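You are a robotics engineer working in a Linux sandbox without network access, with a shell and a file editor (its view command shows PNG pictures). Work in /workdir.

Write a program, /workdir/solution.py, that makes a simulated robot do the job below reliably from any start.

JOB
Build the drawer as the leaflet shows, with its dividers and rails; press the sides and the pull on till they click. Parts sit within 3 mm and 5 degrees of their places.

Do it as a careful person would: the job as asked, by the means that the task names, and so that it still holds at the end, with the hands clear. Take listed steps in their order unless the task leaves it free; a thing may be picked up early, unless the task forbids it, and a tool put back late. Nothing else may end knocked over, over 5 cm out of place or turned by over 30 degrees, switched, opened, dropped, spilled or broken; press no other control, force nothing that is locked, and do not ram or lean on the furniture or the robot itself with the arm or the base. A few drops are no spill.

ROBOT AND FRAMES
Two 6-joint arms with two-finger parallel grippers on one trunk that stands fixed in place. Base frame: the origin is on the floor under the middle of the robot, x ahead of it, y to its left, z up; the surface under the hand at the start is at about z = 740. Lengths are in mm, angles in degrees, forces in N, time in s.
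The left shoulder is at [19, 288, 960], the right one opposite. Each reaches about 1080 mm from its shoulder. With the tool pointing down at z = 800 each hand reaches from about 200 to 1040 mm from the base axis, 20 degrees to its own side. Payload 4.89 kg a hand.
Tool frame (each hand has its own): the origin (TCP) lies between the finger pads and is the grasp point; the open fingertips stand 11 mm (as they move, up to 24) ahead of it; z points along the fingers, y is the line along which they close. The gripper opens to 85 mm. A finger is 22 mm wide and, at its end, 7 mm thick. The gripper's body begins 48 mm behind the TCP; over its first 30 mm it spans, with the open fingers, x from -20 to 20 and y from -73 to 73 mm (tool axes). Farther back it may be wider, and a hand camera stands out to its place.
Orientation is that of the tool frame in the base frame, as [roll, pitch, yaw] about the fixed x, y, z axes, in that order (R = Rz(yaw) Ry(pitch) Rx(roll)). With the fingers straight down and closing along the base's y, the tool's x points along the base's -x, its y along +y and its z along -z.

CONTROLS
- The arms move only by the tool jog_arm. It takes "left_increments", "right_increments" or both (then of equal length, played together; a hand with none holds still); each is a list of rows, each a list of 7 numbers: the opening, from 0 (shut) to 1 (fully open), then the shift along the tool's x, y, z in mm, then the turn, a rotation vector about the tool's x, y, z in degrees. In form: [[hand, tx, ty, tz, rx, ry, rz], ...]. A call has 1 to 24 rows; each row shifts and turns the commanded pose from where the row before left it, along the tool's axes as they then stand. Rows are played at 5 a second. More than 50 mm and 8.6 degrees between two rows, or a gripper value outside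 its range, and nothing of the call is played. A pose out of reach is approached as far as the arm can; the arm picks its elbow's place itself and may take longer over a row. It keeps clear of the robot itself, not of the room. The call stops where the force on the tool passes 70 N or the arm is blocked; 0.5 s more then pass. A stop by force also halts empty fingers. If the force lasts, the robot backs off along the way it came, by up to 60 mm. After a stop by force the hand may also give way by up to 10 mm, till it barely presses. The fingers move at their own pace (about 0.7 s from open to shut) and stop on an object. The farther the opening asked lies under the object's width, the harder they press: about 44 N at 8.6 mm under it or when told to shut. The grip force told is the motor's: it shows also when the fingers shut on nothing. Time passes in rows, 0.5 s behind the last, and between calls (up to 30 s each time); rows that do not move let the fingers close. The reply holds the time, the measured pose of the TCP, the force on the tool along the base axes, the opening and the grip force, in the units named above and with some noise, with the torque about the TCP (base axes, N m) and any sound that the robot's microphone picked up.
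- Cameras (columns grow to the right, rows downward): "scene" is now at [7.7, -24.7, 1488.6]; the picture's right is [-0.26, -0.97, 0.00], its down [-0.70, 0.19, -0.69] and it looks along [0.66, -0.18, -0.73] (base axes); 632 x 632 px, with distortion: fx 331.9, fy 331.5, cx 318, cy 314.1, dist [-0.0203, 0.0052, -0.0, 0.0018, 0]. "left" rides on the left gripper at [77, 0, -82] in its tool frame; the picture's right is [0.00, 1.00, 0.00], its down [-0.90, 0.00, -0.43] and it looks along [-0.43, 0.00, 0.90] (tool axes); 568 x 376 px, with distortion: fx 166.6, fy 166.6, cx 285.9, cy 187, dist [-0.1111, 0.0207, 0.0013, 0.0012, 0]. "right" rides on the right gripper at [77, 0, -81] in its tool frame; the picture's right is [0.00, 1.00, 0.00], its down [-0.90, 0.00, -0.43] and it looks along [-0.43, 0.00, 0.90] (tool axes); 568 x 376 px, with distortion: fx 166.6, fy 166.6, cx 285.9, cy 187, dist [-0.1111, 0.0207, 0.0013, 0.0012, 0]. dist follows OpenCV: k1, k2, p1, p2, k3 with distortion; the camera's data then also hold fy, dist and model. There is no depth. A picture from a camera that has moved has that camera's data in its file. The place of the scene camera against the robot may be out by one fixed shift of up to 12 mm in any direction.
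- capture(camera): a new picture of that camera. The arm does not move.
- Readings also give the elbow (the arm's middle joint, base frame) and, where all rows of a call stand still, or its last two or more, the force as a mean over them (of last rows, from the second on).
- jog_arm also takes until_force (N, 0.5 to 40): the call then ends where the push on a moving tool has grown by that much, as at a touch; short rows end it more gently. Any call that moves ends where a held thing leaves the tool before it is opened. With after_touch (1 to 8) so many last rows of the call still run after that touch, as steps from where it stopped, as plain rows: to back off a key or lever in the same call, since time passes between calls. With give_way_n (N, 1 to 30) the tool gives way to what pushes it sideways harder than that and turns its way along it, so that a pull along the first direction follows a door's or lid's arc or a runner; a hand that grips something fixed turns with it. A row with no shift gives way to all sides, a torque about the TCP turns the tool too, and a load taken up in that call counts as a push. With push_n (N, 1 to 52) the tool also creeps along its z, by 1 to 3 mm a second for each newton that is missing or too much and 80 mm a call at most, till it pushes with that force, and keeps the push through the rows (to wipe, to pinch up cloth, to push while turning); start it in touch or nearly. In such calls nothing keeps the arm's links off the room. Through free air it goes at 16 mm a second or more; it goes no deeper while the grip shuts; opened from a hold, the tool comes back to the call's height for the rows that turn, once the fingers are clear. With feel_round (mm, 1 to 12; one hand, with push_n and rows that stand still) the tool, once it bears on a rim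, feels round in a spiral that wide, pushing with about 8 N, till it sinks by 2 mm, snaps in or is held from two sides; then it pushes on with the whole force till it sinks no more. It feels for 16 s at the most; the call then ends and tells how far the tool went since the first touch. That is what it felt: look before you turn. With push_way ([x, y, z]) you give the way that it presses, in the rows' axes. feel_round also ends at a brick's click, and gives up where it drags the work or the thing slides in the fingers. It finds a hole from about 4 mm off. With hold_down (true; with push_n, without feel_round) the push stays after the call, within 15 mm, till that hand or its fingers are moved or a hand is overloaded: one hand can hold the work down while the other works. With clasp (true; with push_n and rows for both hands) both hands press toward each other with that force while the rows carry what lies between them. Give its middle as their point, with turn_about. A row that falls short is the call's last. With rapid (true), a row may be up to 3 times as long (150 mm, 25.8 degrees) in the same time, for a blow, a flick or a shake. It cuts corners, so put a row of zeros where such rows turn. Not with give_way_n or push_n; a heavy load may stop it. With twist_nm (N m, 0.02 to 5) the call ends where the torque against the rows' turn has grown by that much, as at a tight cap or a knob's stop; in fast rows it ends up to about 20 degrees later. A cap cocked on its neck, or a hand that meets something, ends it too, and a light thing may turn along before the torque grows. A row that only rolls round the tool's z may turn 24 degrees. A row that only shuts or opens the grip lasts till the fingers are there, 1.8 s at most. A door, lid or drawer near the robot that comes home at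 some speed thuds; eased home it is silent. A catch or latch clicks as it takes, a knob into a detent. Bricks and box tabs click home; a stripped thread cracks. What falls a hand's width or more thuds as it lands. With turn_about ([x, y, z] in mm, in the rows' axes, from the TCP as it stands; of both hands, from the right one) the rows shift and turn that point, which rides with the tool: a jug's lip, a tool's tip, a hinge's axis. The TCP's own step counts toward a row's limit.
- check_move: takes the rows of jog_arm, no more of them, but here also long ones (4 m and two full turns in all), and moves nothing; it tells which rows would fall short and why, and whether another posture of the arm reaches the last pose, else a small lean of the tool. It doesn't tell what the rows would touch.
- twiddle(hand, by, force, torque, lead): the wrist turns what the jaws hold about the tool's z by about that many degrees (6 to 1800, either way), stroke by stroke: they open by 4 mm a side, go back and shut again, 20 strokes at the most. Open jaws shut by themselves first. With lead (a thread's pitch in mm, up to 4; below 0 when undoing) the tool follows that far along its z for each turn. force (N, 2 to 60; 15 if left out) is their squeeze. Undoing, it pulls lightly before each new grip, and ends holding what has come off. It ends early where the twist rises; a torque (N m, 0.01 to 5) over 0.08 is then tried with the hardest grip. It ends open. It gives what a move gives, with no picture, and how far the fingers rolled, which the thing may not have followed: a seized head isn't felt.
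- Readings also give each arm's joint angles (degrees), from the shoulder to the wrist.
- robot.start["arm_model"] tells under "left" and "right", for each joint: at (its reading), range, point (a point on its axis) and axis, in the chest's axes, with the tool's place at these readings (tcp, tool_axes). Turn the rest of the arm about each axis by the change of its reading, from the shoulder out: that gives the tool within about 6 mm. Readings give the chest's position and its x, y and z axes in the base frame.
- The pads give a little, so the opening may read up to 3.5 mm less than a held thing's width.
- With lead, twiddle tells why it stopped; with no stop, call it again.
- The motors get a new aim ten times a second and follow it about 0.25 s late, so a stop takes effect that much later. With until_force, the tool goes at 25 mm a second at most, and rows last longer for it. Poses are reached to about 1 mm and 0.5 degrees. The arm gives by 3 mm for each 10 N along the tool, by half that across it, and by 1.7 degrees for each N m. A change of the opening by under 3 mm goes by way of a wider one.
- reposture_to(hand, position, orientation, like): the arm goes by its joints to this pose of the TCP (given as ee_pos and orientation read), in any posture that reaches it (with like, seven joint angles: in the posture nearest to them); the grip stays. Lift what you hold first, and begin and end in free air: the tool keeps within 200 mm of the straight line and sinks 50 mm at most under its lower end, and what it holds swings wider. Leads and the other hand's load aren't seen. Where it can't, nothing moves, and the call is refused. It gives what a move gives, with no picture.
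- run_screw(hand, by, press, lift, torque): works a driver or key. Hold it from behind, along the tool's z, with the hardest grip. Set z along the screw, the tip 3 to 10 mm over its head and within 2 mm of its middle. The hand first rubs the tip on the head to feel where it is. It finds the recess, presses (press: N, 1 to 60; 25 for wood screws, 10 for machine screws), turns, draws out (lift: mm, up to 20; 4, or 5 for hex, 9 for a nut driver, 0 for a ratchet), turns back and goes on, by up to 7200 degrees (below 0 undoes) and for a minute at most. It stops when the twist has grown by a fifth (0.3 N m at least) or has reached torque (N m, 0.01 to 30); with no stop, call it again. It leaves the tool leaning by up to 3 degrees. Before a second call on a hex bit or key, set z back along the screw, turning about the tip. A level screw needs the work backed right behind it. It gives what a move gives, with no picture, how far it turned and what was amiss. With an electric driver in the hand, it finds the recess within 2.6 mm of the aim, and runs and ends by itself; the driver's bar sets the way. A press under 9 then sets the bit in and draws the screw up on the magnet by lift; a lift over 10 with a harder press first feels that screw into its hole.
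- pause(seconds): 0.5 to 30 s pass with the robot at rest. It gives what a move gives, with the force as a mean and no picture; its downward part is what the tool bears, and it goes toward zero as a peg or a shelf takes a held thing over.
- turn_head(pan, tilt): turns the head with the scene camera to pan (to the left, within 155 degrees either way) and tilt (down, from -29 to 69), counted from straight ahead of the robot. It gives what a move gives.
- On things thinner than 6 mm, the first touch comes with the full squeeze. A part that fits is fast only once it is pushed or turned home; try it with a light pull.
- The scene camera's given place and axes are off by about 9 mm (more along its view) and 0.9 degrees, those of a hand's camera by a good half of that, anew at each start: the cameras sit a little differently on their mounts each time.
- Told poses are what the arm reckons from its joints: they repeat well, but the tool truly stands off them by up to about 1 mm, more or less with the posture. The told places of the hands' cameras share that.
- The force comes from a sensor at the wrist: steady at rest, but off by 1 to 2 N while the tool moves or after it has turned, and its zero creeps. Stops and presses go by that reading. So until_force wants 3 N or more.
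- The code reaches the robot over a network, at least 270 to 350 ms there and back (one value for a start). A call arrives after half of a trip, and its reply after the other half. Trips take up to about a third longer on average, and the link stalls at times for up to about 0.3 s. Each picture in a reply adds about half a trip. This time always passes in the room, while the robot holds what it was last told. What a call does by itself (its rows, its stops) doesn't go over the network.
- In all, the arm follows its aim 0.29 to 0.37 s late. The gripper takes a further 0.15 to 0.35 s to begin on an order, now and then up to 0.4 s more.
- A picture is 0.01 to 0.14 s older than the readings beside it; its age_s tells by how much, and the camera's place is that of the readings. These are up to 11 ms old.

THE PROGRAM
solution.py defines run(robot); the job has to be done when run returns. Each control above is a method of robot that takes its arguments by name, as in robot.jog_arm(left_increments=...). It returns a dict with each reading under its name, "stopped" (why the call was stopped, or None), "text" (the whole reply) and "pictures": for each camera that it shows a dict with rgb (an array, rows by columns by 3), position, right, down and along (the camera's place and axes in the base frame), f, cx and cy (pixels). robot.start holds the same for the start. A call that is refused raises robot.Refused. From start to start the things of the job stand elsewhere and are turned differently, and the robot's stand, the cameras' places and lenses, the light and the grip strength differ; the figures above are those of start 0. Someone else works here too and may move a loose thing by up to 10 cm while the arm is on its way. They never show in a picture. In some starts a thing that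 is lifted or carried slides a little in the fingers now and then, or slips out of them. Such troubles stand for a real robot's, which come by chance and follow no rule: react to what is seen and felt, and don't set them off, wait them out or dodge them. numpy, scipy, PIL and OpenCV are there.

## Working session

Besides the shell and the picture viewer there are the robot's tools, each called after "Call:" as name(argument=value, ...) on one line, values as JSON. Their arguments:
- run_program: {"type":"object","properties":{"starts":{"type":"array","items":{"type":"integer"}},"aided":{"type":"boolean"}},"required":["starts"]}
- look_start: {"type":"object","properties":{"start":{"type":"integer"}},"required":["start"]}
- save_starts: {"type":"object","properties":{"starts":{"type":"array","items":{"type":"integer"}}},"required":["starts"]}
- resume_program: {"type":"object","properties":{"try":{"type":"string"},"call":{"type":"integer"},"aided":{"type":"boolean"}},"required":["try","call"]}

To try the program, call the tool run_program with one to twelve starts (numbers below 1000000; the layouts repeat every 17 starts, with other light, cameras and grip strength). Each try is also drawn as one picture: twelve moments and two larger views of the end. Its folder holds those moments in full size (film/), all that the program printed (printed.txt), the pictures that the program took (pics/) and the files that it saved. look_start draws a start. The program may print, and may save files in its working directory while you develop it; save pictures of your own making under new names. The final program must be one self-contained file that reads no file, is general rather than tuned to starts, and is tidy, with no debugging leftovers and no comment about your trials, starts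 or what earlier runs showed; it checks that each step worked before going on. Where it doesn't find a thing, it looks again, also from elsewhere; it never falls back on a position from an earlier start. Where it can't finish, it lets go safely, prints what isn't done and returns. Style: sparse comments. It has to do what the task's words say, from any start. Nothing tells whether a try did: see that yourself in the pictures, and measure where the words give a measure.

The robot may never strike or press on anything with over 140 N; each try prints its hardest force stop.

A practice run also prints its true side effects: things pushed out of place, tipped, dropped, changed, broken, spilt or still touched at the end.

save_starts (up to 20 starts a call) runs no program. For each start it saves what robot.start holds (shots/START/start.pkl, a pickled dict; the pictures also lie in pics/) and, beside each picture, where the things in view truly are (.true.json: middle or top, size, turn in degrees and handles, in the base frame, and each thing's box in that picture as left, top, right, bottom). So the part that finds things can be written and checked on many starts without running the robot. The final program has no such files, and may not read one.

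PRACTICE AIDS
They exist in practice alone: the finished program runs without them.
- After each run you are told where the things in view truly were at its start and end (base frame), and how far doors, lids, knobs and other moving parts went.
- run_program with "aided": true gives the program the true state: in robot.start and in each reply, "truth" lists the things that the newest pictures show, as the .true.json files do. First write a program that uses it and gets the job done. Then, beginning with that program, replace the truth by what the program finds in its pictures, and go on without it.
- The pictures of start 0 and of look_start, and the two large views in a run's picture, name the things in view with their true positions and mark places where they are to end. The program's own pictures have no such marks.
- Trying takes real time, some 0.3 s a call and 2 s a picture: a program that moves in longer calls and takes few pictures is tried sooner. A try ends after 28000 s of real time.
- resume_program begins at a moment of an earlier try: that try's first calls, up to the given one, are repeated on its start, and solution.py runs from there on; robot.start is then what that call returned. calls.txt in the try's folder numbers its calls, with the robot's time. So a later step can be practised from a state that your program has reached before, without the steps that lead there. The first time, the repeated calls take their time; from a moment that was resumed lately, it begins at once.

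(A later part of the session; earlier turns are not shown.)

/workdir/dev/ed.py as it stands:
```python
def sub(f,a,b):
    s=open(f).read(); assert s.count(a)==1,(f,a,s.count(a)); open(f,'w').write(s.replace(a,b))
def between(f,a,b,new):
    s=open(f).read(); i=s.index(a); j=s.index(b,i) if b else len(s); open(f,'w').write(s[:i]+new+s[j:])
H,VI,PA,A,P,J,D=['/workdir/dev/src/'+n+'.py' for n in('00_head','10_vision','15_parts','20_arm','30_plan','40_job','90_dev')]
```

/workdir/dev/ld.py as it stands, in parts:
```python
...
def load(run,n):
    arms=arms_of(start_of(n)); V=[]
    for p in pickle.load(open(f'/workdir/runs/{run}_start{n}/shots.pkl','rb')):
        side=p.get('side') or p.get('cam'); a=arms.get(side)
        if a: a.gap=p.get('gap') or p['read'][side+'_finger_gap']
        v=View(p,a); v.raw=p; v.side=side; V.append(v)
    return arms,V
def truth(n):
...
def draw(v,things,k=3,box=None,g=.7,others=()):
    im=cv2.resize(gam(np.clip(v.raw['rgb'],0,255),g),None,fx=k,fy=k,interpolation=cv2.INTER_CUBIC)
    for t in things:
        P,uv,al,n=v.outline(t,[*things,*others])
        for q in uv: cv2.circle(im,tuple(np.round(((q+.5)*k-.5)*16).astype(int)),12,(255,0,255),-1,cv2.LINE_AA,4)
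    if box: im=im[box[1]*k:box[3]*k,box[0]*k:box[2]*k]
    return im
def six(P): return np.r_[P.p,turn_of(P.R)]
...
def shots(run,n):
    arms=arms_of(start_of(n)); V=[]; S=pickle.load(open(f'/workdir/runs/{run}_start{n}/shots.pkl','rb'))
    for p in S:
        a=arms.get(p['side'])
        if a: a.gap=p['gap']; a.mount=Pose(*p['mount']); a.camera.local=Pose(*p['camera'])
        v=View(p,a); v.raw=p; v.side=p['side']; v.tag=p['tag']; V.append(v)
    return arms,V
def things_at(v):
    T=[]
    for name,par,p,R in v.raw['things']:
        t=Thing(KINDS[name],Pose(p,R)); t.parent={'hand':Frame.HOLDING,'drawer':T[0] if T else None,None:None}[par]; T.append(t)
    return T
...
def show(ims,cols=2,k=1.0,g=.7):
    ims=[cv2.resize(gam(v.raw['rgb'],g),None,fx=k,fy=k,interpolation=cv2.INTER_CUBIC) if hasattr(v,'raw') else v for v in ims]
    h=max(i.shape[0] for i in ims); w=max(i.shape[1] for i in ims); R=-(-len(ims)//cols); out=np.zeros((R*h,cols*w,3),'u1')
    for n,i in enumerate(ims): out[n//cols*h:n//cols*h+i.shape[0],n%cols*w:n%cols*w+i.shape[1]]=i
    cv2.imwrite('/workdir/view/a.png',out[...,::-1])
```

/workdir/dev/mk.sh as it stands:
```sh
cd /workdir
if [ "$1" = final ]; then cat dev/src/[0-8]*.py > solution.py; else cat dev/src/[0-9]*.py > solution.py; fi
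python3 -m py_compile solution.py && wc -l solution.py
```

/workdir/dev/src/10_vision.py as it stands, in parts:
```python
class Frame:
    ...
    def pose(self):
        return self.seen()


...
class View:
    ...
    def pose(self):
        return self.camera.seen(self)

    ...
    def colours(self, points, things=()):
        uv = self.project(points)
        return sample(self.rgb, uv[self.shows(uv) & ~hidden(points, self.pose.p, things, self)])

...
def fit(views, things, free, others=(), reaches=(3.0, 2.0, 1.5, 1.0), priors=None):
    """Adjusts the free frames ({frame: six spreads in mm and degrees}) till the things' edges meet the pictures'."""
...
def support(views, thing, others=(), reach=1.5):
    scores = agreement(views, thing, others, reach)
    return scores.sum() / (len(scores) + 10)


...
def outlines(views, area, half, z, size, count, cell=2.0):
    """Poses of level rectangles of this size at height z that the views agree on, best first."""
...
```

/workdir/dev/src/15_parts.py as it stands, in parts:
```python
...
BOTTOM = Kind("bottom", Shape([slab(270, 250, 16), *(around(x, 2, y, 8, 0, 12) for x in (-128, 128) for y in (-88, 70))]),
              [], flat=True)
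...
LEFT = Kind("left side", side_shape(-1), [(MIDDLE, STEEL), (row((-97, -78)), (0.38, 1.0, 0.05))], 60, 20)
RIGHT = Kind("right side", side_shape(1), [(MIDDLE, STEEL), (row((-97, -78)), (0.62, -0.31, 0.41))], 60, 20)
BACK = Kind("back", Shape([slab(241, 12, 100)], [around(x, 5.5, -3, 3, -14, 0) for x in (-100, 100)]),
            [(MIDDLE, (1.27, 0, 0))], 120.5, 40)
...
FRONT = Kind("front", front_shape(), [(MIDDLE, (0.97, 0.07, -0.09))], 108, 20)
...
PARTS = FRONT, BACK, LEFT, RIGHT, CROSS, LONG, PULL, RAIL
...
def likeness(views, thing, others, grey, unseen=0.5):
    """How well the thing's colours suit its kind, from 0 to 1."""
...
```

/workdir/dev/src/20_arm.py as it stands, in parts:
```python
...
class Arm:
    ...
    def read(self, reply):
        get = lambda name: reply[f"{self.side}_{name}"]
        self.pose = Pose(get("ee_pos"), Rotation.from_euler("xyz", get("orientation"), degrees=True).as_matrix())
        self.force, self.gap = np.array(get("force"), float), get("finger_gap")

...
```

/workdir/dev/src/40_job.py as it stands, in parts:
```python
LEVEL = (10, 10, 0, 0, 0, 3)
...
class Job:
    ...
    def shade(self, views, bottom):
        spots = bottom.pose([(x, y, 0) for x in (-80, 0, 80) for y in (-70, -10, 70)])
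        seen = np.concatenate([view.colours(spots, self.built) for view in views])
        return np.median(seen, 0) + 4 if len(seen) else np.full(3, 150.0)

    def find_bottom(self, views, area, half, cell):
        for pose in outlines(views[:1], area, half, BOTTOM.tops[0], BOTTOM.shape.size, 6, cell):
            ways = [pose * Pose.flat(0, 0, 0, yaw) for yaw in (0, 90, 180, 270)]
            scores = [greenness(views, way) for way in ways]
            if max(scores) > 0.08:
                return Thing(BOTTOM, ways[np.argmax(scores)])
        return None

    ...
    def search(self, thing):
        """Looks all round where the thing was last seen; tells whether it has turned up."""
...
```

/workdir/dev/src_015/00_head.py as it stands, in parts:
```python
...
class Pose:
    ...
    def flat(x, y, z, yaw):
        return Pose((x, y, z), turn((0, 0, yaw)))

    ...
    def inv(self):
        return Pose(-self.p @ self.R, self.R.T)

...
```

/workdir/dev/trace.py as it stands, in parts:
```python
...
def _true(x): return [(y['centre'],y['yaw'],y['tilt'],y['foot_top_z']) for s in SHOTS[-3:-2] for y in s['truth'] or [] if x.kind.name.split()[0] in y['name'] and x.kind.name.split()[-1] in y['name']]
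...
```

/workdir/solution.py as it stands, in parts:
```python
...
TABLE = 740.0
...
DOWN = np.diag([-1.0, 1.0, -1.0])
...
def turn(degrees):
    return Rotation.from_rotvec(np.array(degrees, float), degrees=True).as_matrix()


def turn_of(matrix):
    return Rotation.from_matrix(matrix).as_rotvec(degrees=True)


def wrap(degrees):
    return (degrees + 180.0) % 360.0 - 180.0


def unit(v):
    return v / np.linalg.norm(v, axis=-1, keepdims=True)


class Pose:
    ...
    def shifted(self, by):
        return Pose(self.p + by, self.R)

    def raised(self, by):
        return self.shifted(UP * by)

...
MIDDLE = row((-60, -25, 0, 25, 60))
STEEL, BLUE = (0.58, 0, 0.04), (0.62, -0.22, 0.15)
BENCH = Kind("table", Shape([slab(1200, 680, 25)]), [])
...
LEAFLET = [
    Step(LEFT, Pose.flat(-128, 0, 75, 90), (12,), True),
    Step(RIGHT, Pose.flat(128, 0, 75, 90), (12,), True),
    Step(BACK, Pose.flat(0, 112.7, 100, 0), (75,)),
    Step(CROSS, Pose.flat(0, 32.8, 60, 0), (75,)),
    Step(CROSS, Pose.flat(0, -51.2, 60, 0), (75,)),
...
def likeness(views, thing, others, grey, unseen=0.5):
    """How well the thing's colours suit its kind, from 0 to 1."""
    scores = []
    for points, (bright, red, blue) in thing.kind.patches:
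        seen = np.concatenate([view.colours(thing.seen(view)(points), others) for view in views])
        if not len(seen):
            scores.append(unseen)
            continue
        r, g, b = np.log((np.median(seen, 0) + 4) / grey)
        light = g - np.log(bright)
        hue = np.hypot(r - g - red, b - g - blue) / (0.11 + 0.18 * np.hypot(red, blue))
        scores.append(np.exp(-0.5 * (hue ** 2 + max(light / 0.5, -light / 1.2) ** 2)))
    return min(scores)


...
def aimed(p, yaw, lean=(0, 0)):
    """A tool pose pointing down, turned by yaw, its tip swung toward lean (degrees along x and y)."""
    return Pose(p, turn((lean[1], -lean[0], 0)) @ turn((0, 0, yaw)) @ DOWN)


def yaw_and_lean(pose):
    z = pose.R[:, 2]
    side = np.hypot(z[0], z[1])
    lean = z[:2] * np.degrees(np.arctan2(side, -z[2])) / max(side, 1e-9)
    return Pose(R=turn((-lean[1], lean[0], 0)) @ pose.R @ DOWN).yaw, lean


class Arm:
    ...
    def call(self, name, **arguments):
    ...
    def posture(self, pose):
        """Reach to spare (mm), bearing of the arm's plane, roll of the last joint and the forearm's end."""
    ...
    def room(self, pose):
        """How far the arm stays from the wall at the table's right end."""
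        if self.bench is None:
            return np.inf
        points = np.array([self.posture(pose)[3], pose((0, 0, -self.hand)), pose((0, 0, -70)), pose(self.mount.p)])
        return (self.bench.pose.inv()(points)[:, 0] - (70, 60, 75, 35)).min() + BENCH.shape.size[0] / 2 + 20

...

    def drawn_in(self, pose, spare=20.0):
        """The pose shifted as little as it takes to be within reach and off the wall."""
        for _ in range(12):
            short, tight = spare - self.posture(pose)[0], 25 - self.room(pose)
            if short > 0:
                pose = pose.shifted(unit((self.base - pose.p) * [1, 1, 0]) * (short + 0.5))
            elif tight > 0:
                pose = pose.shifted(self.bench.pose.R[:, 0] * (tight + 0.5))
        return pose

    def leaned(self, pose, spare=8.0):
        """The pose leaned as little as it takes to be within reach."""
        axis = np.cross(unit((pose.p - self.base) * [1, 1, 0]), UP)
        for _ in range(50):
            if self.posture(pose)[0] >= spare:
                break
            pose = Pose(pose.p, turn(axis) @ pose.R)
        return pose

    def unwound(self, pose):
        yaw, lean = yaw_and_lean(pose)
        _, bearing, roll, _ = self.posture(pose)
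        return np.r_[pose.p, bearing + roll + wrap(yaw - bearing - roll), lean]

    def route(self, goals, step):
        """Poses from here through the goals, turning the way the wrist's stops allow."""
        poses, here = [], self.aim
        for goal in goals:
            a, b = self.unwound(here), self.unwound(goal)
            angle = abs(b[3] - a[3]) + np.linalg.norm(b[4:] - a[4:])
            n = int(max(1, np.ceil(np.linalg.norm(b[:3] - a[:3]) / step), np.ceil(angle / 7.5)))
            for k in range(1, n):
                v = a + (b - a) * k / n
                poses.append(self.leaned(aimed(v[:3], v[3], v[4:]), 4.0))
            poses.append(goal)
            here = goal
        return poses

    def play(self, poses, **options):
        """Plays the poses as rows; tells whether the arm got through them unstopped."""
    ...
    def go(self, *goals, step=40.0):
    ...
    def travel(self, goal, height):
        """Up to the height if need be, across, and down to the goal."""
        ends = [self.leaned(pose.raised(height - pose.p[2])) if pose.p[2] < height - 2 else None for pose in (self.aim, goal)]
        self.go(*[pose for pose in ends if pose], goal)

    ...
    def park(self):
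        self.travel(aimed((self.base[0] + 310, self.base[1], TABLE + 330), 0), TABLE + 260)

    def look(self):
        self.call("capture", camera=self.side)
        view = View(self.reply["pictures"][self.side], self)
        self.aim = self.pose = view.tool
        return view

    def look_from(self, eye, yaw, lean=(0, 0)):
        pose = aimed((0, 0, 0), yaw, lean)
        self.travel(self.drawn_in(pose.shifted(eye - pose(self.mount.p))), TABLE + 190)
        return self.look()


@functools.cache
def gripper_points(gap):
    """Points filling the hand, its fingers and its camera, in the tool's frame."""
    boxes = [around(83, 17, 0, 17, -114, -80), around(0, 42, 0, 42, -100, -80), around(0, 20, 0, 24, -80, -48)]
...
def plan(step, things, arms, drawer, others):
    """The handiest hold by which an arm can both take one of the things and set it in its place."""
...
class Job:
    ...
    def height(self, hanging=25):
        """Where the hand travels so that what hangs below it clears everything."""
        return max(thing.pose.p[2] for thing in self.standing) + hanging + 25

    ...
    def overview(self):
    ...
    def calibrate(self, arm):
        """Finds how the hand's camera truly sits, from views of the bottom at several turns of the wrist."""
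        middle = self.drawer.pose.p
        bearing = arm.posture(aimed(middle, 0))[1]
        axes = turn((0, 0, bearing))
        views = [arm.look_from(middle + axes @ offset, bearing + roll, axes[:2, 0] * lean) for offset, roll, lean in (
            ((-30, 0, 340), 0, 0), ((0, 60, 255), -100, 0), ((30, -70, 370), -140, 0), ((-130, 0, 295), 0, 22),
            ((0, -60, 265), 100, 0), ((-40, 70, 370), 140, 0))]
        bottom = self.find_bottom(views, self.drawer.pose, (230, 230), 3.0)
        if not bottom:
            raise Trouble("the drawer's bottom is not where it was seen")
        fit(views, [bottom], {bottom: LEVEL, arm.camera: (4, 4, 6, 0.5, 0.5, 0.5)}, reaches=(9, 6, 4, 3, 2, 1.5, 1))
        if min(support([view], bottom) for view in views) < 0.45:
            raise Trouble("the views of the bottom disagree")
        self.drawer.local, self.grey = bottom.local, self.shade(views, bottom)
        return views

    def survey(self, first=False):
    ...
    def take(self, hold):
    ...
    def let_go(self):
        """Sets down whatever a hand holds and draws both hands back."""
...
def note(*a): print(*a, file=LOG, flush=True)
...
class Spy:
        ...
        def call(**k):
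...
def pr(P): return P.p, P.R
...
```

View /workdir/view/a.png

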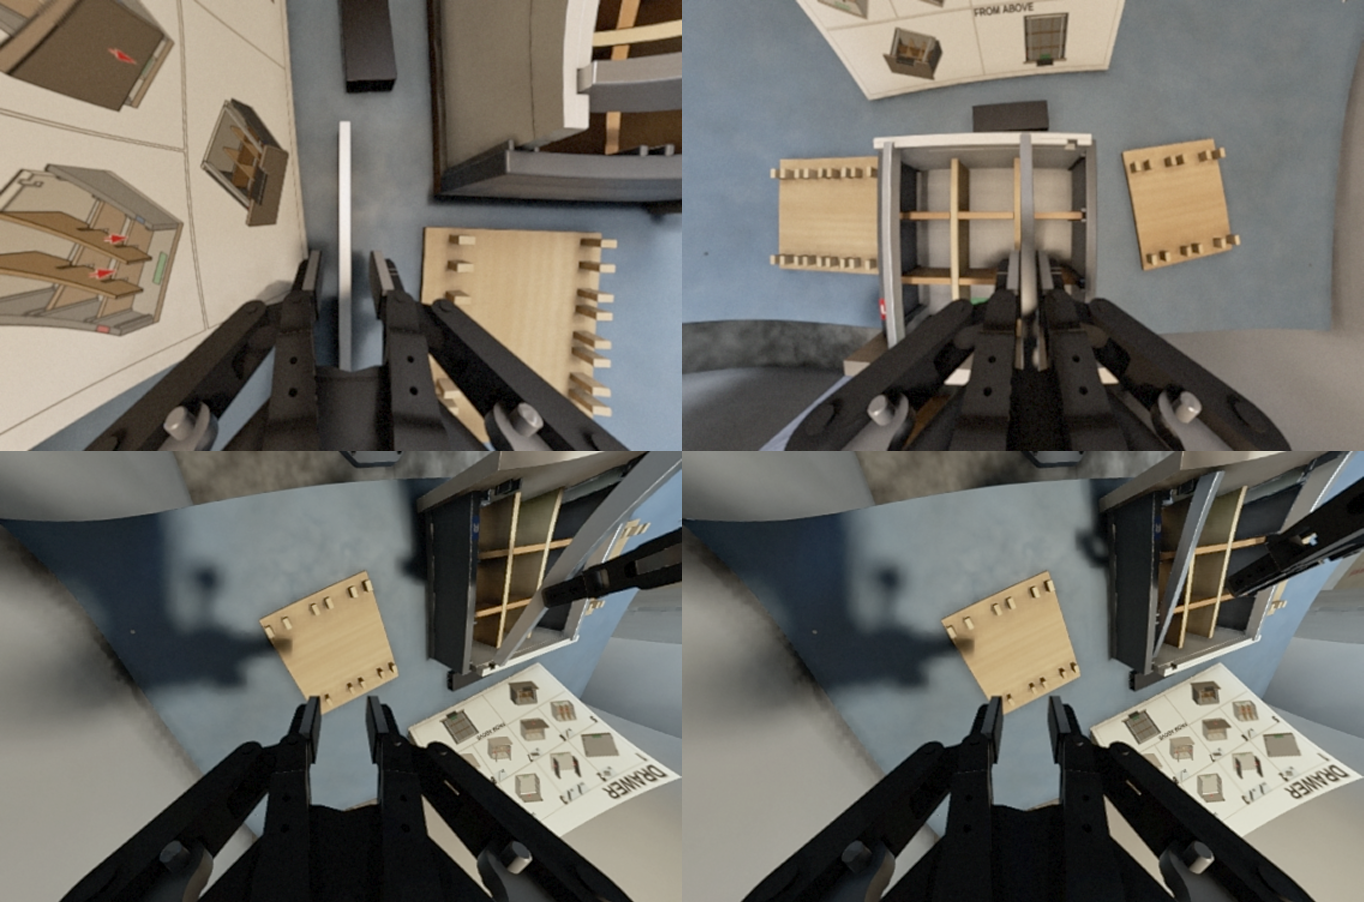

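```bash
cd /workdir; python3 - <<'E'
import re,glob,collections,numpy as np
np.set_printoptions(precision=2,suppress=True,linewidth=200)
L=collections.defaultdict(list);S=collections.defaultdict(list);T=collections.defaultdict(list);K=collections.defaultdict(list)
for f in sorted(glob.glob('runs/016_*/log.txt')):
    for l in open(f):
        if l.startswith('STEP'): k=l[5:].split(' call')[0]
        m=re.search(r'line #.* s (\S+) (\S+) (\S+) (\S+) held',l)
        if m and not('start14' in f and k=='rail'): L[k].append([float(x) for x in m.groups()])
        m=re.search(r'sits (\w+) \[(.*)\] s (\S+) (\S+)',l)
        if m:
            S[k].append([float(x) for x in m.groups()[2:]]+[abs(float(x)) for x in m.group(2).split()])
        m=re.search(r'there #\d+ \[.*\] \[(.*)\] like (\S+)',l)
        if m:
            v=[float(x) for x in m.group(1).split()]
            if len(v)==3: T[k].append([max(v[:2]),v[2],float(m.group(2))])
for k in L:
    print('%-14s'%k,'line min',np.min(L[k],0),'med',np.median(L[k],0),'| sits min',np.min(S[k],0)[:2],'max off',np.max(S[k],0)[2:],'| there',np.min(T[k],0),np.sort(np.array(T[k])[:,1])[1])
E
python3 - <<'E'
exec(open('/workdir/dev/ld.py').read())
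arms,V=shots('016',13); b=truth(13)[0]
ims=[draw(v,[b],1) for v in V[1:3]]
arms,W=shots('016',16); r=[t for t in truth(16) if t.kind is RIGHT]
ims+= [draw(v,r,1) for v in W[18:22]]
show(ims,2)
print([v.side for v in W[:22]], r[0].pose.p, r[0].pose.yaw)
E
```

```text
left side      line min [0.56 0.45 0.38 0.42] med [0.68 0.65 0.58 0.59] | sits min [0.52 0.49] max off [0.8 1.6 1.2 0.5 0.3 0.2] | there [0.49 0.52 0.03] 0.55
right side     line min [0.45 0.5  0.4  0.41] med [0.6  0.69 0.54 0.59] | sits min [0.54 0.5 ] max off [0.6 1.  0.9 0.6 0.3 0.2] | there [0.48 0.49 0.21] 0.57
back           line min [0.47 0.51 0.36 0.29] med [0.64 0.58 0.51 0.7 ] | sits min [0.65 0.55] max off [0.8 0.9 2.7 0.4 0.3 0.3] | there [0.7  0.71 0.74] 0.74
cross divider  line min [0.38 0.49 0.3  0.48] med [0.66 0.61 0.52 0.65] | sits min [0.52 0.52] max off [0.8 0.6 1.7 0.5 0.6 0.3] | there [0.45 0.61 0.12] 0.63
long divider   line min [0.38 0.59 0.37 0.49] med [0.63 0.68 0.55 0.7 ] | sits min [0.62 0.55] max off [0.5 0.8 0.8 0.2 0.3 0.5] | there [0.51 0.64 0.03] 0.66
front          line min [0.56 0.57 0.39 0.54] med [0.73 0.66 0.48 0.73] | sits min [0.62 0.6 ] max off [0.4 0.9 2.1 0.6 0.2 0.2] | there [0.62 0.51 0.73] 0.56
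rail           line min [0.44 0.55 0.22 0.46] med [0.62 0.64 0.5  0.67] | sits min [0.57 0.37] max off [0.6 0.9 1.2 0.2 0.4 0.3] | there [0.61 0.46 0.36] 0.58
pull           line min [0.62 0.57 0.33 0.46] med [0.67 0.71 0.55 0.59] | sits min [0.56 0.47] max off [0.5 0.4 0.9 0.2 0.4 0.3] | there [0.63 0.16 0.13] 0.3
['scene', 'left', 'left', 'left', 'left', 'left', 'left', 'left', 'left', 'left', 'left', 'right', 'right', 'right', 'right', 'right', 'right', 'right', 'right', 'right', 'right', 'right'] [ 725.17 -684.12  815.  ] -164.00000000000003
```

View /workdir/view/a.png

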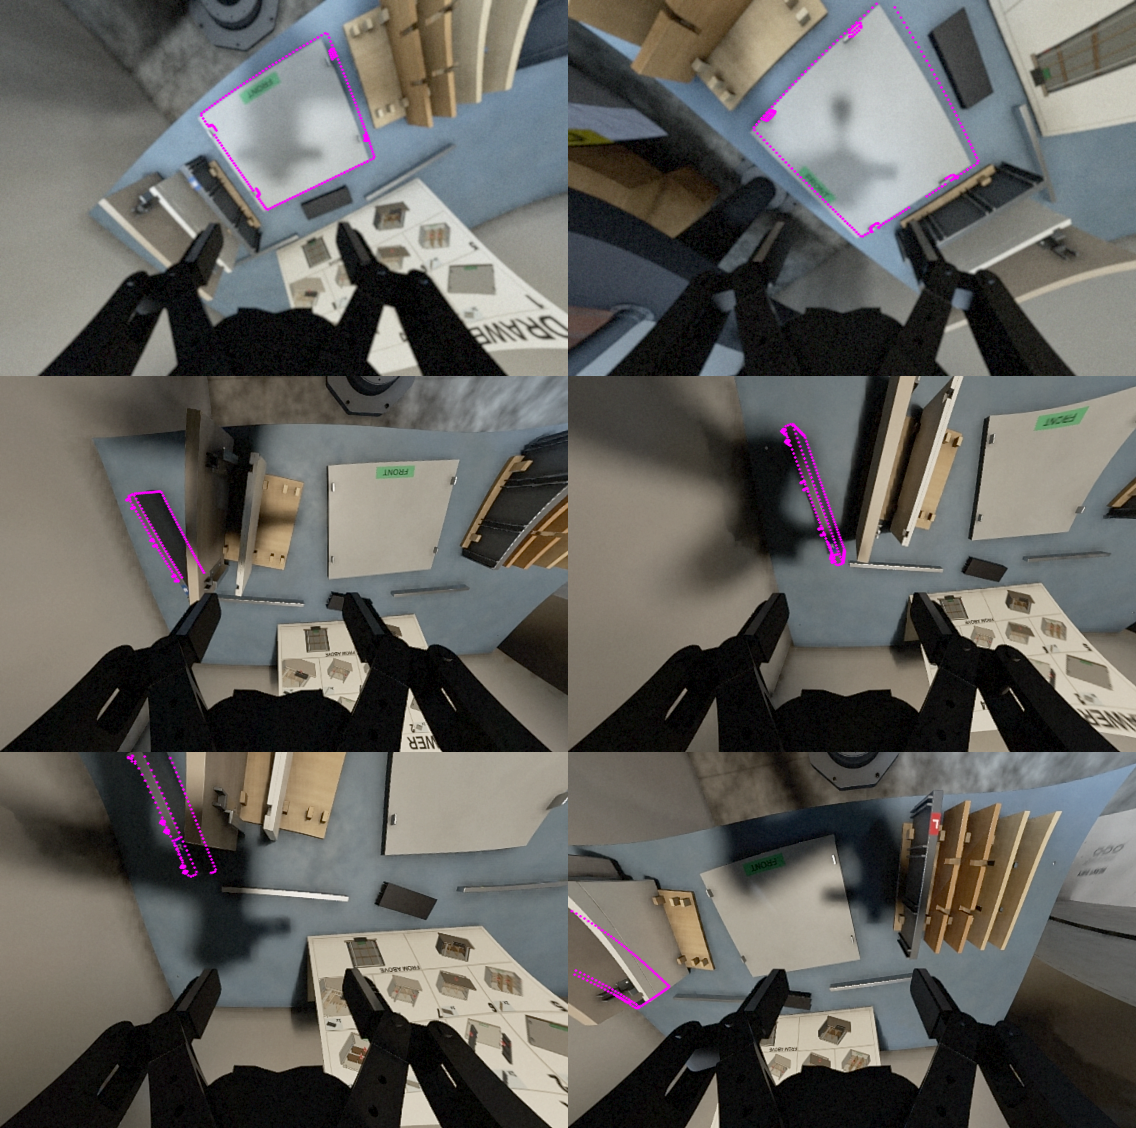

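```bash
cd /workdir; python3 - <<'E'
exec(open('/workdir/dev/ld.py').read())
arms,V=shots('016',13); b=truth(13)[0]; a=arms['left']; W=V[1:7]
T=things_at(W[0])[0]
J=Job.__new__(Job)
bt=J.find_bottom(W,T.pose,(230,230),3.0); print('found',bt.pose.p,bt.pose.yaw,'true',b.pose.p,b.pose.yaw)
p0=bt.local
for reaches in ((9,6,4,3,2,1.5,1),(14,11,9,6,4,3,2,1.5,1),(9,9,6,6,4,3,2,1.5,1)):
    a.camera.local=a.mount; bt.local=p0
    fit(W,[bt],{bt:LEVEL,a.camera:(4,4,6,.5,.5,.5)},reaches=reaches)
    print(reaches,six(a.mount.inv()*a.camera.local),bt.pose.p,bt.pose.yaw,np.array([support([v],bt) for v in W]))
arms,V=shots('016',16); r=[t for t in truth(16) if t.kind is RIGHT][0]
W=V[1:21]; K=things_at(V[21]); 
grey=pickle.load(open('/workdir/runs/016_start16/states.pkl','rb')); grey=list(grey.values())[0]['grey']
known=[k for k in K if k.kind in (BOTTOM,FRONT,BACK,LEFT)]
fit(W,[r],{r:(5,5,0,0,0,2)},known,reaches=(2,1.2))
print(r.pose.p,r.pose.yaw,support(W,r,known),likeness(W,r,known,grey),np.array([support([v],r,known) for v in W]))
for pts,c in RIGHT.patches: print(c,grey,[np.median(x,0) for x in [v.colours(r.pose(pts),known) for v in W] if len(x)])
bench=Pose.flat(831.9,-186.5,740,89.3)
for z in RIGHT.tops: print([ (p.p[:2].round().tolist(),round(p.yaw)) for p in outlines(W,bench,(600,340),z,RIGHT.shape.size,12)])
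E
```

```text
found [ 658.05 -133.29  756.  ] -94.39257613547854 true [ 658. -121.  756.] -94.0
(9, 6, 4, 3, 2, 1.5, 1) [ 2.87  1.31 -4.35  0.37  0.78 -0.44] [ 660.3  -124.94  756.  ] -93.36680356304049 [0.74 0.23 0.13 0.6  0.35 0.45]
(14, 11, 9, 6, 4, 3, 2, 1.5, 1) [ 5.42 -1.69 -6.07  0.56  0.32  0.73] [ 657.43 -120.71  756.  ] -94.60040076639105 [0.74 0.69 0.73 0.68 0.71 0.72]
(9, 9, 6, 6, 4, 3, 2, 1.5, 1) [ 5.44 -1.69 -6.07  0.56  0.32  0.73] [ 657.43 -120.71  756.  ] -94.60199915748262 [0.74 0.69 0.73 0.68 0.72 0.72]
[ 724.03 -685.06  815.  ] -164.07486966414174 0.6286651971610119 0.1263454789398886 [0.   0.31 0.49 0.   0.   0.   0.31 0.53 0.   0.   0.55 0.   0.62 0.37 0.   0.   0.47 0.65 0.62 0.5 ]
(0.58, 0, 0.04) [144.73 138.38 122.36] [array([64.09, 63.3 , 57.47], dtype=float32), array([61.26, 58.95, 53.86], dtype=float32), array([63.37, 60.39, 55.82], dtype=float32), array([59.13, 57.1 , 51.03], dtype=float32)]
(0.62, -0.31, 0.41) [144.73 138.38 122.36] [array([34.25, 49.27, 69.67], dtype=float32), array([22.49, 31.11, 47.97], dtype=float32), array([ 5.27,  9.47, 19.95], dtype=float32)]
[([639.0, 40.0], 174), ([691.0, 35.0], 174), ([643.0, 54.0], 174), ([601.0, 44.0], 174), ([685.0, 49.0], 174), ([643.0, 208.0], 174), ([656.0, 128.0], 174), ([605.0, 58.0], 174), ([644.0, 168.0], 176), ([555.0, 49.0], 174), ([729.0, 31.0], 174), ([684.0, -499.0], 169)]
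[([724.0, -685.0], -165), ([642.0, 178.0], 174), ([641.0, 46.0], 174), ([645.0, 220.0], 172), ([642.0, 132.0], 174), ([641.0, 88.0], 174), ([680.0, -697.0], -165), ([640.0, 168.0], 174), ([641.0, 206.0], 174), ([669.0, 226.0], 176), ([671.0, -585.0], 167), ([656.0, -534.0], 169)]
```

```bash
cd /workdir; cat > dev/t8.py <<'E'
exec(open('/workdir/dev/ld.py').read())
import os
RUNS=[('016',n) for n in (10,12,14,15,16,17,20,23,24,9,4)]+[('015',n) for n in (1,4,5,8,9,11)]+[('014',n) for n in (0,3,6,7)]
def survey_of(run,n):
    arms,V=shots(run,n); i=next(k for k,v in enumerate(V) if v.tag not in('overview','calibrate','survey'))if V[-1].tag!='survey' else 23
    i=min(i,len(V)-1); W=[v for v in V[:i] if v.side!='scene'][:20]; K=things_at(V[i])
    J=Job.__new__(Job); J.built=[]; return arms,W,K,J.shade(W[10:16],K[0])
E
python3 - <<'E'
exec(open('/workdir/dev/t8.py').read())
for run,n in RUNS:
    arms,W,K,grey=survey_of(run,n); T=truth(n); out=[]
    for t in T[1:]:
        known=[k for k in T if k is not t and (k.kind is BOTTOM or PARTS.index(k.kind)<PARTS.index(t.kind))]
        fit(W,[t],{t:(5,5,0,0,0,2)},known,reaches=(2,1.2)); l=likeness(W,t,known,grey)
        if l<.5:
            o='%s s%.2f l%.2f'%(t.kind.name,support(W,t,known),l)
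            for pts,c in t.kind.patches:
                seen=np.concatenate([v.colours(t.pose(pts),known) for v in W]); r,g,b=np.log((np.median(seen,0)+4)/grey); o+=' (%d: %.2f %.2f %.2f)'%(len(seen),np.exp(g)/c[0],r-g-c[1],b-g-c[2])
            out.append(o)
    print(run,n,' | '.join(out))
E
```

```text
016 10 
016 12 rail s0.67 l0.34 (73: 0.93 0.01 -0.03) (76: 0.92 0.12 -0.06) (72: 0.92 0.20 -0.11)
016 14 rail s0.62 l0.46 (71: 1.20 -0.03 0.07) (75: 0.97 0.09 -0.02) (71: 1.15 0.18 -0.07) | rail s0.60 l0.42 (52: 0.79 0.05 -0.02) (38: 0.78 0.18 -0.07) (59: 0.88 0.19 -0.08)
016 15 
016 16 left side s0.57 l0.30 (62: 0.93 -0.02 0.01) (15: 0.71 0.43 0.09) | right side s0.63 l0.13 (15: 0.80 -0.02 -0.02) (5: 0.21 0.06 0.31)
016 17 
016 20 
016 23 rail s0.76 l0.27 (68: 1.17 -0.02 0.03) (76: 1.02 0.10 -0.01) (66: 1.17 0.21 -0.14) | rail s0.76 l0.49 (76: 1.63 0.00 0.03) (81: 0.91 0.14 -0.06) (76: 0.95 0.17 -0.09)
016 24 rail s0.70 l0.50 (76: 0.99 0.01 0.04) (77: 1.00 0.18 -0.05) (72: 0.95 0.07 0.01)
016 9 
016 4 
015 1 rail s0.68 l0.41 (73: 0.93 -0.01 -0.02) (75: 0.96 0.19 -0.09) (74: 0.91 0.07 -0.01)
015 4 
015 5 rail s0.67 l0.44 (69: 1.06 -0.01 -0.01) (66: 1.11 0.07 -0.02) (73: 1.14 0.17 -0.10) | rail s0.69 l0.45 (69: 0.87 -0.03 0.01) (73: 1.01 0.08 -0.05) (73: 0.99 0.16 -0.12)
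015 8 
015 9 
015 11 rail s0.67 l0.45 (50: 1.06 0.01 0.01) (56: 0.96 0.07 -0.02) (53: 1.03 0.17 -0.11)
014 0 rail s0.70 l0.47 (75: 1.17 0.01 -0.00) (74: 1.06 0.17 -0.09) (76: 0.93 0.07 -0.02)
014 3 
014 6 rail s0.68 l0.45 (71: 1.18 0.01 0.00) (77: 1.07 0.09 -0.03) (68: 1.20 0.16 -0.10)
014 7 
```

```bash
cd /workdir; python3 - <<'E'
exec(open('/workdir/dev/ed.py').read())
sub(PA,'''        hue = np.hypot(r - g - red, b - g - blue) / (0.11 + 0.18 * np.hypot(red, blue))
        scores.append(np.exp(-0.5 * (hue ** 2 + max(light / 0.5, -light / 1.2) ** 2)))''','''        hue, wanted = np.array([r - g, b - g]), np.array([red, blue])
        wanted = wanted * np.clip(hue @ wanted / (wanted @ wanted + 0.02), 1, 1.8)
        miss = np.linalg.norm(hue - wanted) / (0.11 + 0.18 * np.linalg.norm(wanted))
        scores.append(np.exp(-0.5 * (miss ** 2 + max(light / 0.5, -light / 1.4) ** 2)))''')
sub(PA,'(0.62, -0.22, 0.15)','(0.62, -0.18, 0.13)')
between(A,'    def drawn_in','    def leaned','''    def drawn_in(self, pose, spare=20.0, room=25.0):
        """The pose shifted as little as it takes to be within reach and off the wall."""
        for _ in range(12):
            short, tight = spare - self.posture(pose)[0], room - self.room(pose)
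            if short > 0:
                pose = pose.shifted(unit((self.base - pose.p) * [1, 1, 0]) * (short + 0.5))
            elif tight > 0:
                pose = pose.shifted(self.bench.pose.R[:, 0] * (tight + 0.5))
        return pose

''')
sub(A,'return np.r_[pose.p, bearing + roll + wrap(yaw - bearing - roll), lean]','return np.r_[pose.p, bearing + roll + wrap(yaw - bearing - roll), lean @ turn((0, 0, yaw))[:2, :2]]')
sub(A,'poses.append(self.leaned(aimed(v[:3], v[3], v[4:]), 4.0))','poses.append(self.drawn_in(aimed(v[:3], v[3], turn((0, 0, v[3]))[:2, :2] @ v[4:]), 4.0, -5.0))')
between(A,'    def look_from',None,'''    def look_from(self, eye, yaw, lean=(0, 0)):
        for _ in range(3):
            pose = aimed((0, 0, 0), yaw, lean)
            pose = self.drawn_in(pose.shifted(eye - pose(self.mount.p)))
            roll = self.posture(pose)[2]
            yaw -= roll - np.clip(roll, -160, 160)
        self.travel(pose, TABLE + 190)
        return self.look()
''')
sub(J,'reaches=(9, 6, 4, 3, 2, 1.5, 1))','reaches=(14, 11, 9, 9, 6, 6, 4, 3, 2, 1.5, 1))')
E
cat > dev/e1.py <<'E'

def work(j):
    L,R=j.arms
    for a in j.arms: a.park()
    def grip(side,offset,pitch,way,h=60,t=8):
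        half=h/2 if side==0 else t/2
        return Pose((0,0,-h/2),turn((side,0,0)))*Pose((offset,0,half-20),turn((0,pitch,0))@turn((0,0,way))@DOWN)*Pose((0,0,-12))
    def trial(X,ga,gb,gapa,gapb,name):
        A_,B_=X*ga,X*gb
        print(name,'posture',[np.round(a.posture(p)[:3]) for a,p in((L,A_),(R,B_))])
        L.opening=gapa/85; R.opening=gapb/85
        try:
            L.go(aimed(A_.p,yaw_and_lean(A_)[0])); L.go(A_)
            print(' L',L.reply['left_joint angles'])
            far=B_*Pose((0,0,-150)); R.go(aimed(far.p+(0,-60,0),yaw_and_lean(B_)[0])); R.go(far)
            R.play([B_*Pose((0,0,-k)) for k in range(140,-1,-10)]+[B_],until_force=8)
            print(' R',R.reply['right_joint angles'],'off',six(B_.inv()*R.pose).round(),R.reply['stopped'],[l for l in R.reply['text'].split('\n') if 'reach' in l or 'clear' in l])
            R.look()
            R.aim=R.pose; R.go(far)
        except Trouble as e: print('  T',e,R.reply['text'][-300:])
        R.park()
    X=Pose((650,0,980),turn((45,0,0)))
    trial(X,grip(-90,30,0,0),grip(0,-20,0,180),60,28,'side 50')
    trial(X,grip(-90,60,0,180),grip(0,-10,0,0),60,28,'side 70 in')
    X=Pose.flat(650,0,980,90)
    trial(X,grip(0,30,32,180),grip(0,-30,-32,0),12,32,'top 32/32')
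    trial(X,grip(0,30,32,180),grip(0,-30,-8,0),12,32,'top 32/8')
    L.park()
Job.work=work
E
sh dev/mk.sh; cat dev/e1.py >> solution.py
```

```text
1178 solution.py
```

Call:
run_program(starts=[0], aided=true)

```text
start 0: the program ran to its end; ended at 114 s after 36 calls; force stops 0; side effects: none; picture: runs/017_start0/film.png
truly, at the start (base frame, mm): drawer bottom middle [690.0, -221.0, 754.0], turned -86.0 degrees; drawer back middle [771.0, -534.0, 799.0], turned -5.0 degrees; drawer front middle [765.0, -596.0, 816.0], turned -5.0 degrees; cross divider middle [671.0, 37.0, 779.0], turned 11.0 degrees; long divider middle [653.0, 128.0, 779.0], turned 11.0 degrees; cross divider middle [662.0, 83.0, 779.0], turned 11.0 degrees; long divider middle [645.0, 173.0, 779.0], turned 11.0 degrees; gallery rail middle [873.0, -65.0, 749.0], turned 171.0 degrees; gallery rail middle [760.0, -407.0, 749.0], turned -91.0 degrees; left drawer side middle [681.0, -15.0, 786.0], turned -79.0 degrees; right drawer side middle [776.0, -469.0, 786.0], turned -95.0 degrees; edge pull middle [873.0, -273.0, 749.0], turned -92.0 degrees; board rack middle [663.0, 81.0, 753.0], turned -79.0 degrees; board rack middle [770.0, -538.0, 753.0], turned -95.0 degrees
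truly, at the end (base frame, mm): drawer bottom middle [690.0, -221.0, 754.0], turned -86.0 degrees; drawer back middle [771.0, -534.0, 799.0], turned -5.0 degrees; drawer front middle [765.0, -596.0, 816.0], turned -5.0 degrees; cross divider middle [671.0, 37.0, 779.0], turned 11.0 degrees; long divider middle [653.0, 128.0, 779.0], turned 11.0 degrees; cross divider middle [662.0, 83.0, 779.0], turned 11.0 degrees; long divider middle [645.0, 173.0, 779.0], turned 11.0 degrees; gallery rail middle [873.0, -65.0, 749.0], turned 171.0 degrees; gallery rail middle [760.0, -407.0, 749.0], turned -91.0 degrees; left drawer side middle [681.0, -15.0, 786.0], turned -79.0 degrees; right drawer side middle [776.0, -469.0, 786.0], turned -95.0 degrees; edge pull middle [873.0, -273.0, 749.0], turned -92.0 degrees
side 50 posture [array([247.,  -9.,  12.]), array([279.,  12., 164.])]
 L [8.7, 31.0, 0.0, 91.7, 131.5, 45.8, 12.6]
  T the right arm does not get to [ 630. -100. 1080.]  far as the arm can: row 2 (row 2: joint 6 at its end (1 is at the shoulder); short by 2.0 mm and 4.0 degrees)
right joints allow a turn about the tool's z of: [350.0, 0.0]
chest position: [0.1, 0.0, 960.2]
chest axes: [[1.0, 0.0, 0.0], [0.0, 1.0, 0.0], [0.0, 0.0, 1.0]]
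head pan, tilt: [-14.8, 46.7]
side 70 in posture [array([ 220.,   -8., -168.]), array([270.,  11., -16.])]
 L [8.3, 34.2, 0.0, 86.3, 128.9, 45.8, -168.1]
 R [11.5, 26.9, 0.0, 96.1, 134.3, 46.1, 16.0] off [ 0.  0.  0.  0.  0. -0.] None []
top 32/32 posture [array([250., -11., -77.]), array([250.,  11.,  77.])]
 L [11.4, 25.1, 0.0, 92.3, 124.7, 58.9, -76.4]
 R [11.4, 25.3, 0.0, 92.2, 124.6, 58.9, -76.7] off [-0.  0. -0.  0.  0. -0.] None []
top 32/8 posture [array([250., -11., -77.]), array([191.,  20.,  70.])]
 L [11.4, 25.3, 0.0, 92.2, 124.6, 58.7, -76.7]
 R [19.7, 28.7, 0.0, 80.1, 111.3, 82.3, -70.1] off [ 0.  1.  0. -0. -0. -0.] None []
```

```bash
cd /workdir; cat > dev/e2.py <<'E'

def work(j):
    j.overview(); j.survey(first=True); rng=np.random.default_rng(int(abs(j.drawer.pose.p[0])*100)); DATA=[]
    for step in LEAFLET:
        try:
            things=[t for t in j.loose if t.kind is step.kind]
            hold=plan(step,things,j.arms,j.drawer,j.standing)
            if not hold: continue
            arm,thing=hold.arm,hold.thing
            j.loose.remove(thing); j.loose.append(thing)
            try: j.take(hold)
            except Trouble: j.loose.remove(thing); j.let_go(); continue
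            seat=j.drawer.pose*hold.place*thing.local.inv(); height=max(j.height(thing.shape.size[2]+15),875+thing.shape.size[2]+40 if rng.random()<.5 else 0)
            goal=arm.leaned(seat.raised(height-seat.p[2])); poses=arm.route([arm.leaned(arm.aim.raised(height-arm.aim.p[2])),goal],40)
            k=int(rng.integers(0,6)) if rng.random()<.6 else int(rng.integers(0,len(poses))); k=min(k,len(poses)-1,17)
            rows=[];here=arm.aim; poses=(poses+[poses[-1]]*6)[:k+6]
            for i,p in enumerate(poses):
                s=here.inv()*p; here=p; rows.append([float(v) for v in (0 if i<k else (hold.width+8)/85,*np.clip(s.p,-48,48),*turn_of(s.R))])
            arm.hold=None; at=poses[min(k+1,len(poses)-1)]*thing.local
            arm.call('jog_arm',**{arm.side+'_increments':rows}); arm.aim=arm.pose
            thing.local,thing.parent=at,None
            j.loose.remove(thing)
            spot=Pose((*at.p[:2],TABLE),j.bench.pose.R); yaw=j.bench.pose.yaw-90; arm.opening=1.0; n0=len(SHOTS)
            for eye in ((-150,-60,290),(-130,150,300),(0,40,350),(130,150,300),(150,-60,290)): arm.look_from(spot(eye),yaw)
            note('DROP',thing.kind.name,k,at.p.round(),n0,_true(thing))
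            DATA.append(dict(kind=thing.kind.name,k=k,at=pr(at),origin=pr(hold.origin),shots=(n0,len(SHOTS)),grey=j.grey)); pickle.dump(DATA,open('drops.pkl','wb'))
        except Trouble as e:
            note('skip',e)
            for a in j.arms: a.hold=None; a.aim=a.pose
            j.loose=[t for t in j.loose if t.parent is None]
Job.work=work
E
sh dev/mk.sh; cat dev/e2.py >> solution.py
```

```text
1178 solution.py
```

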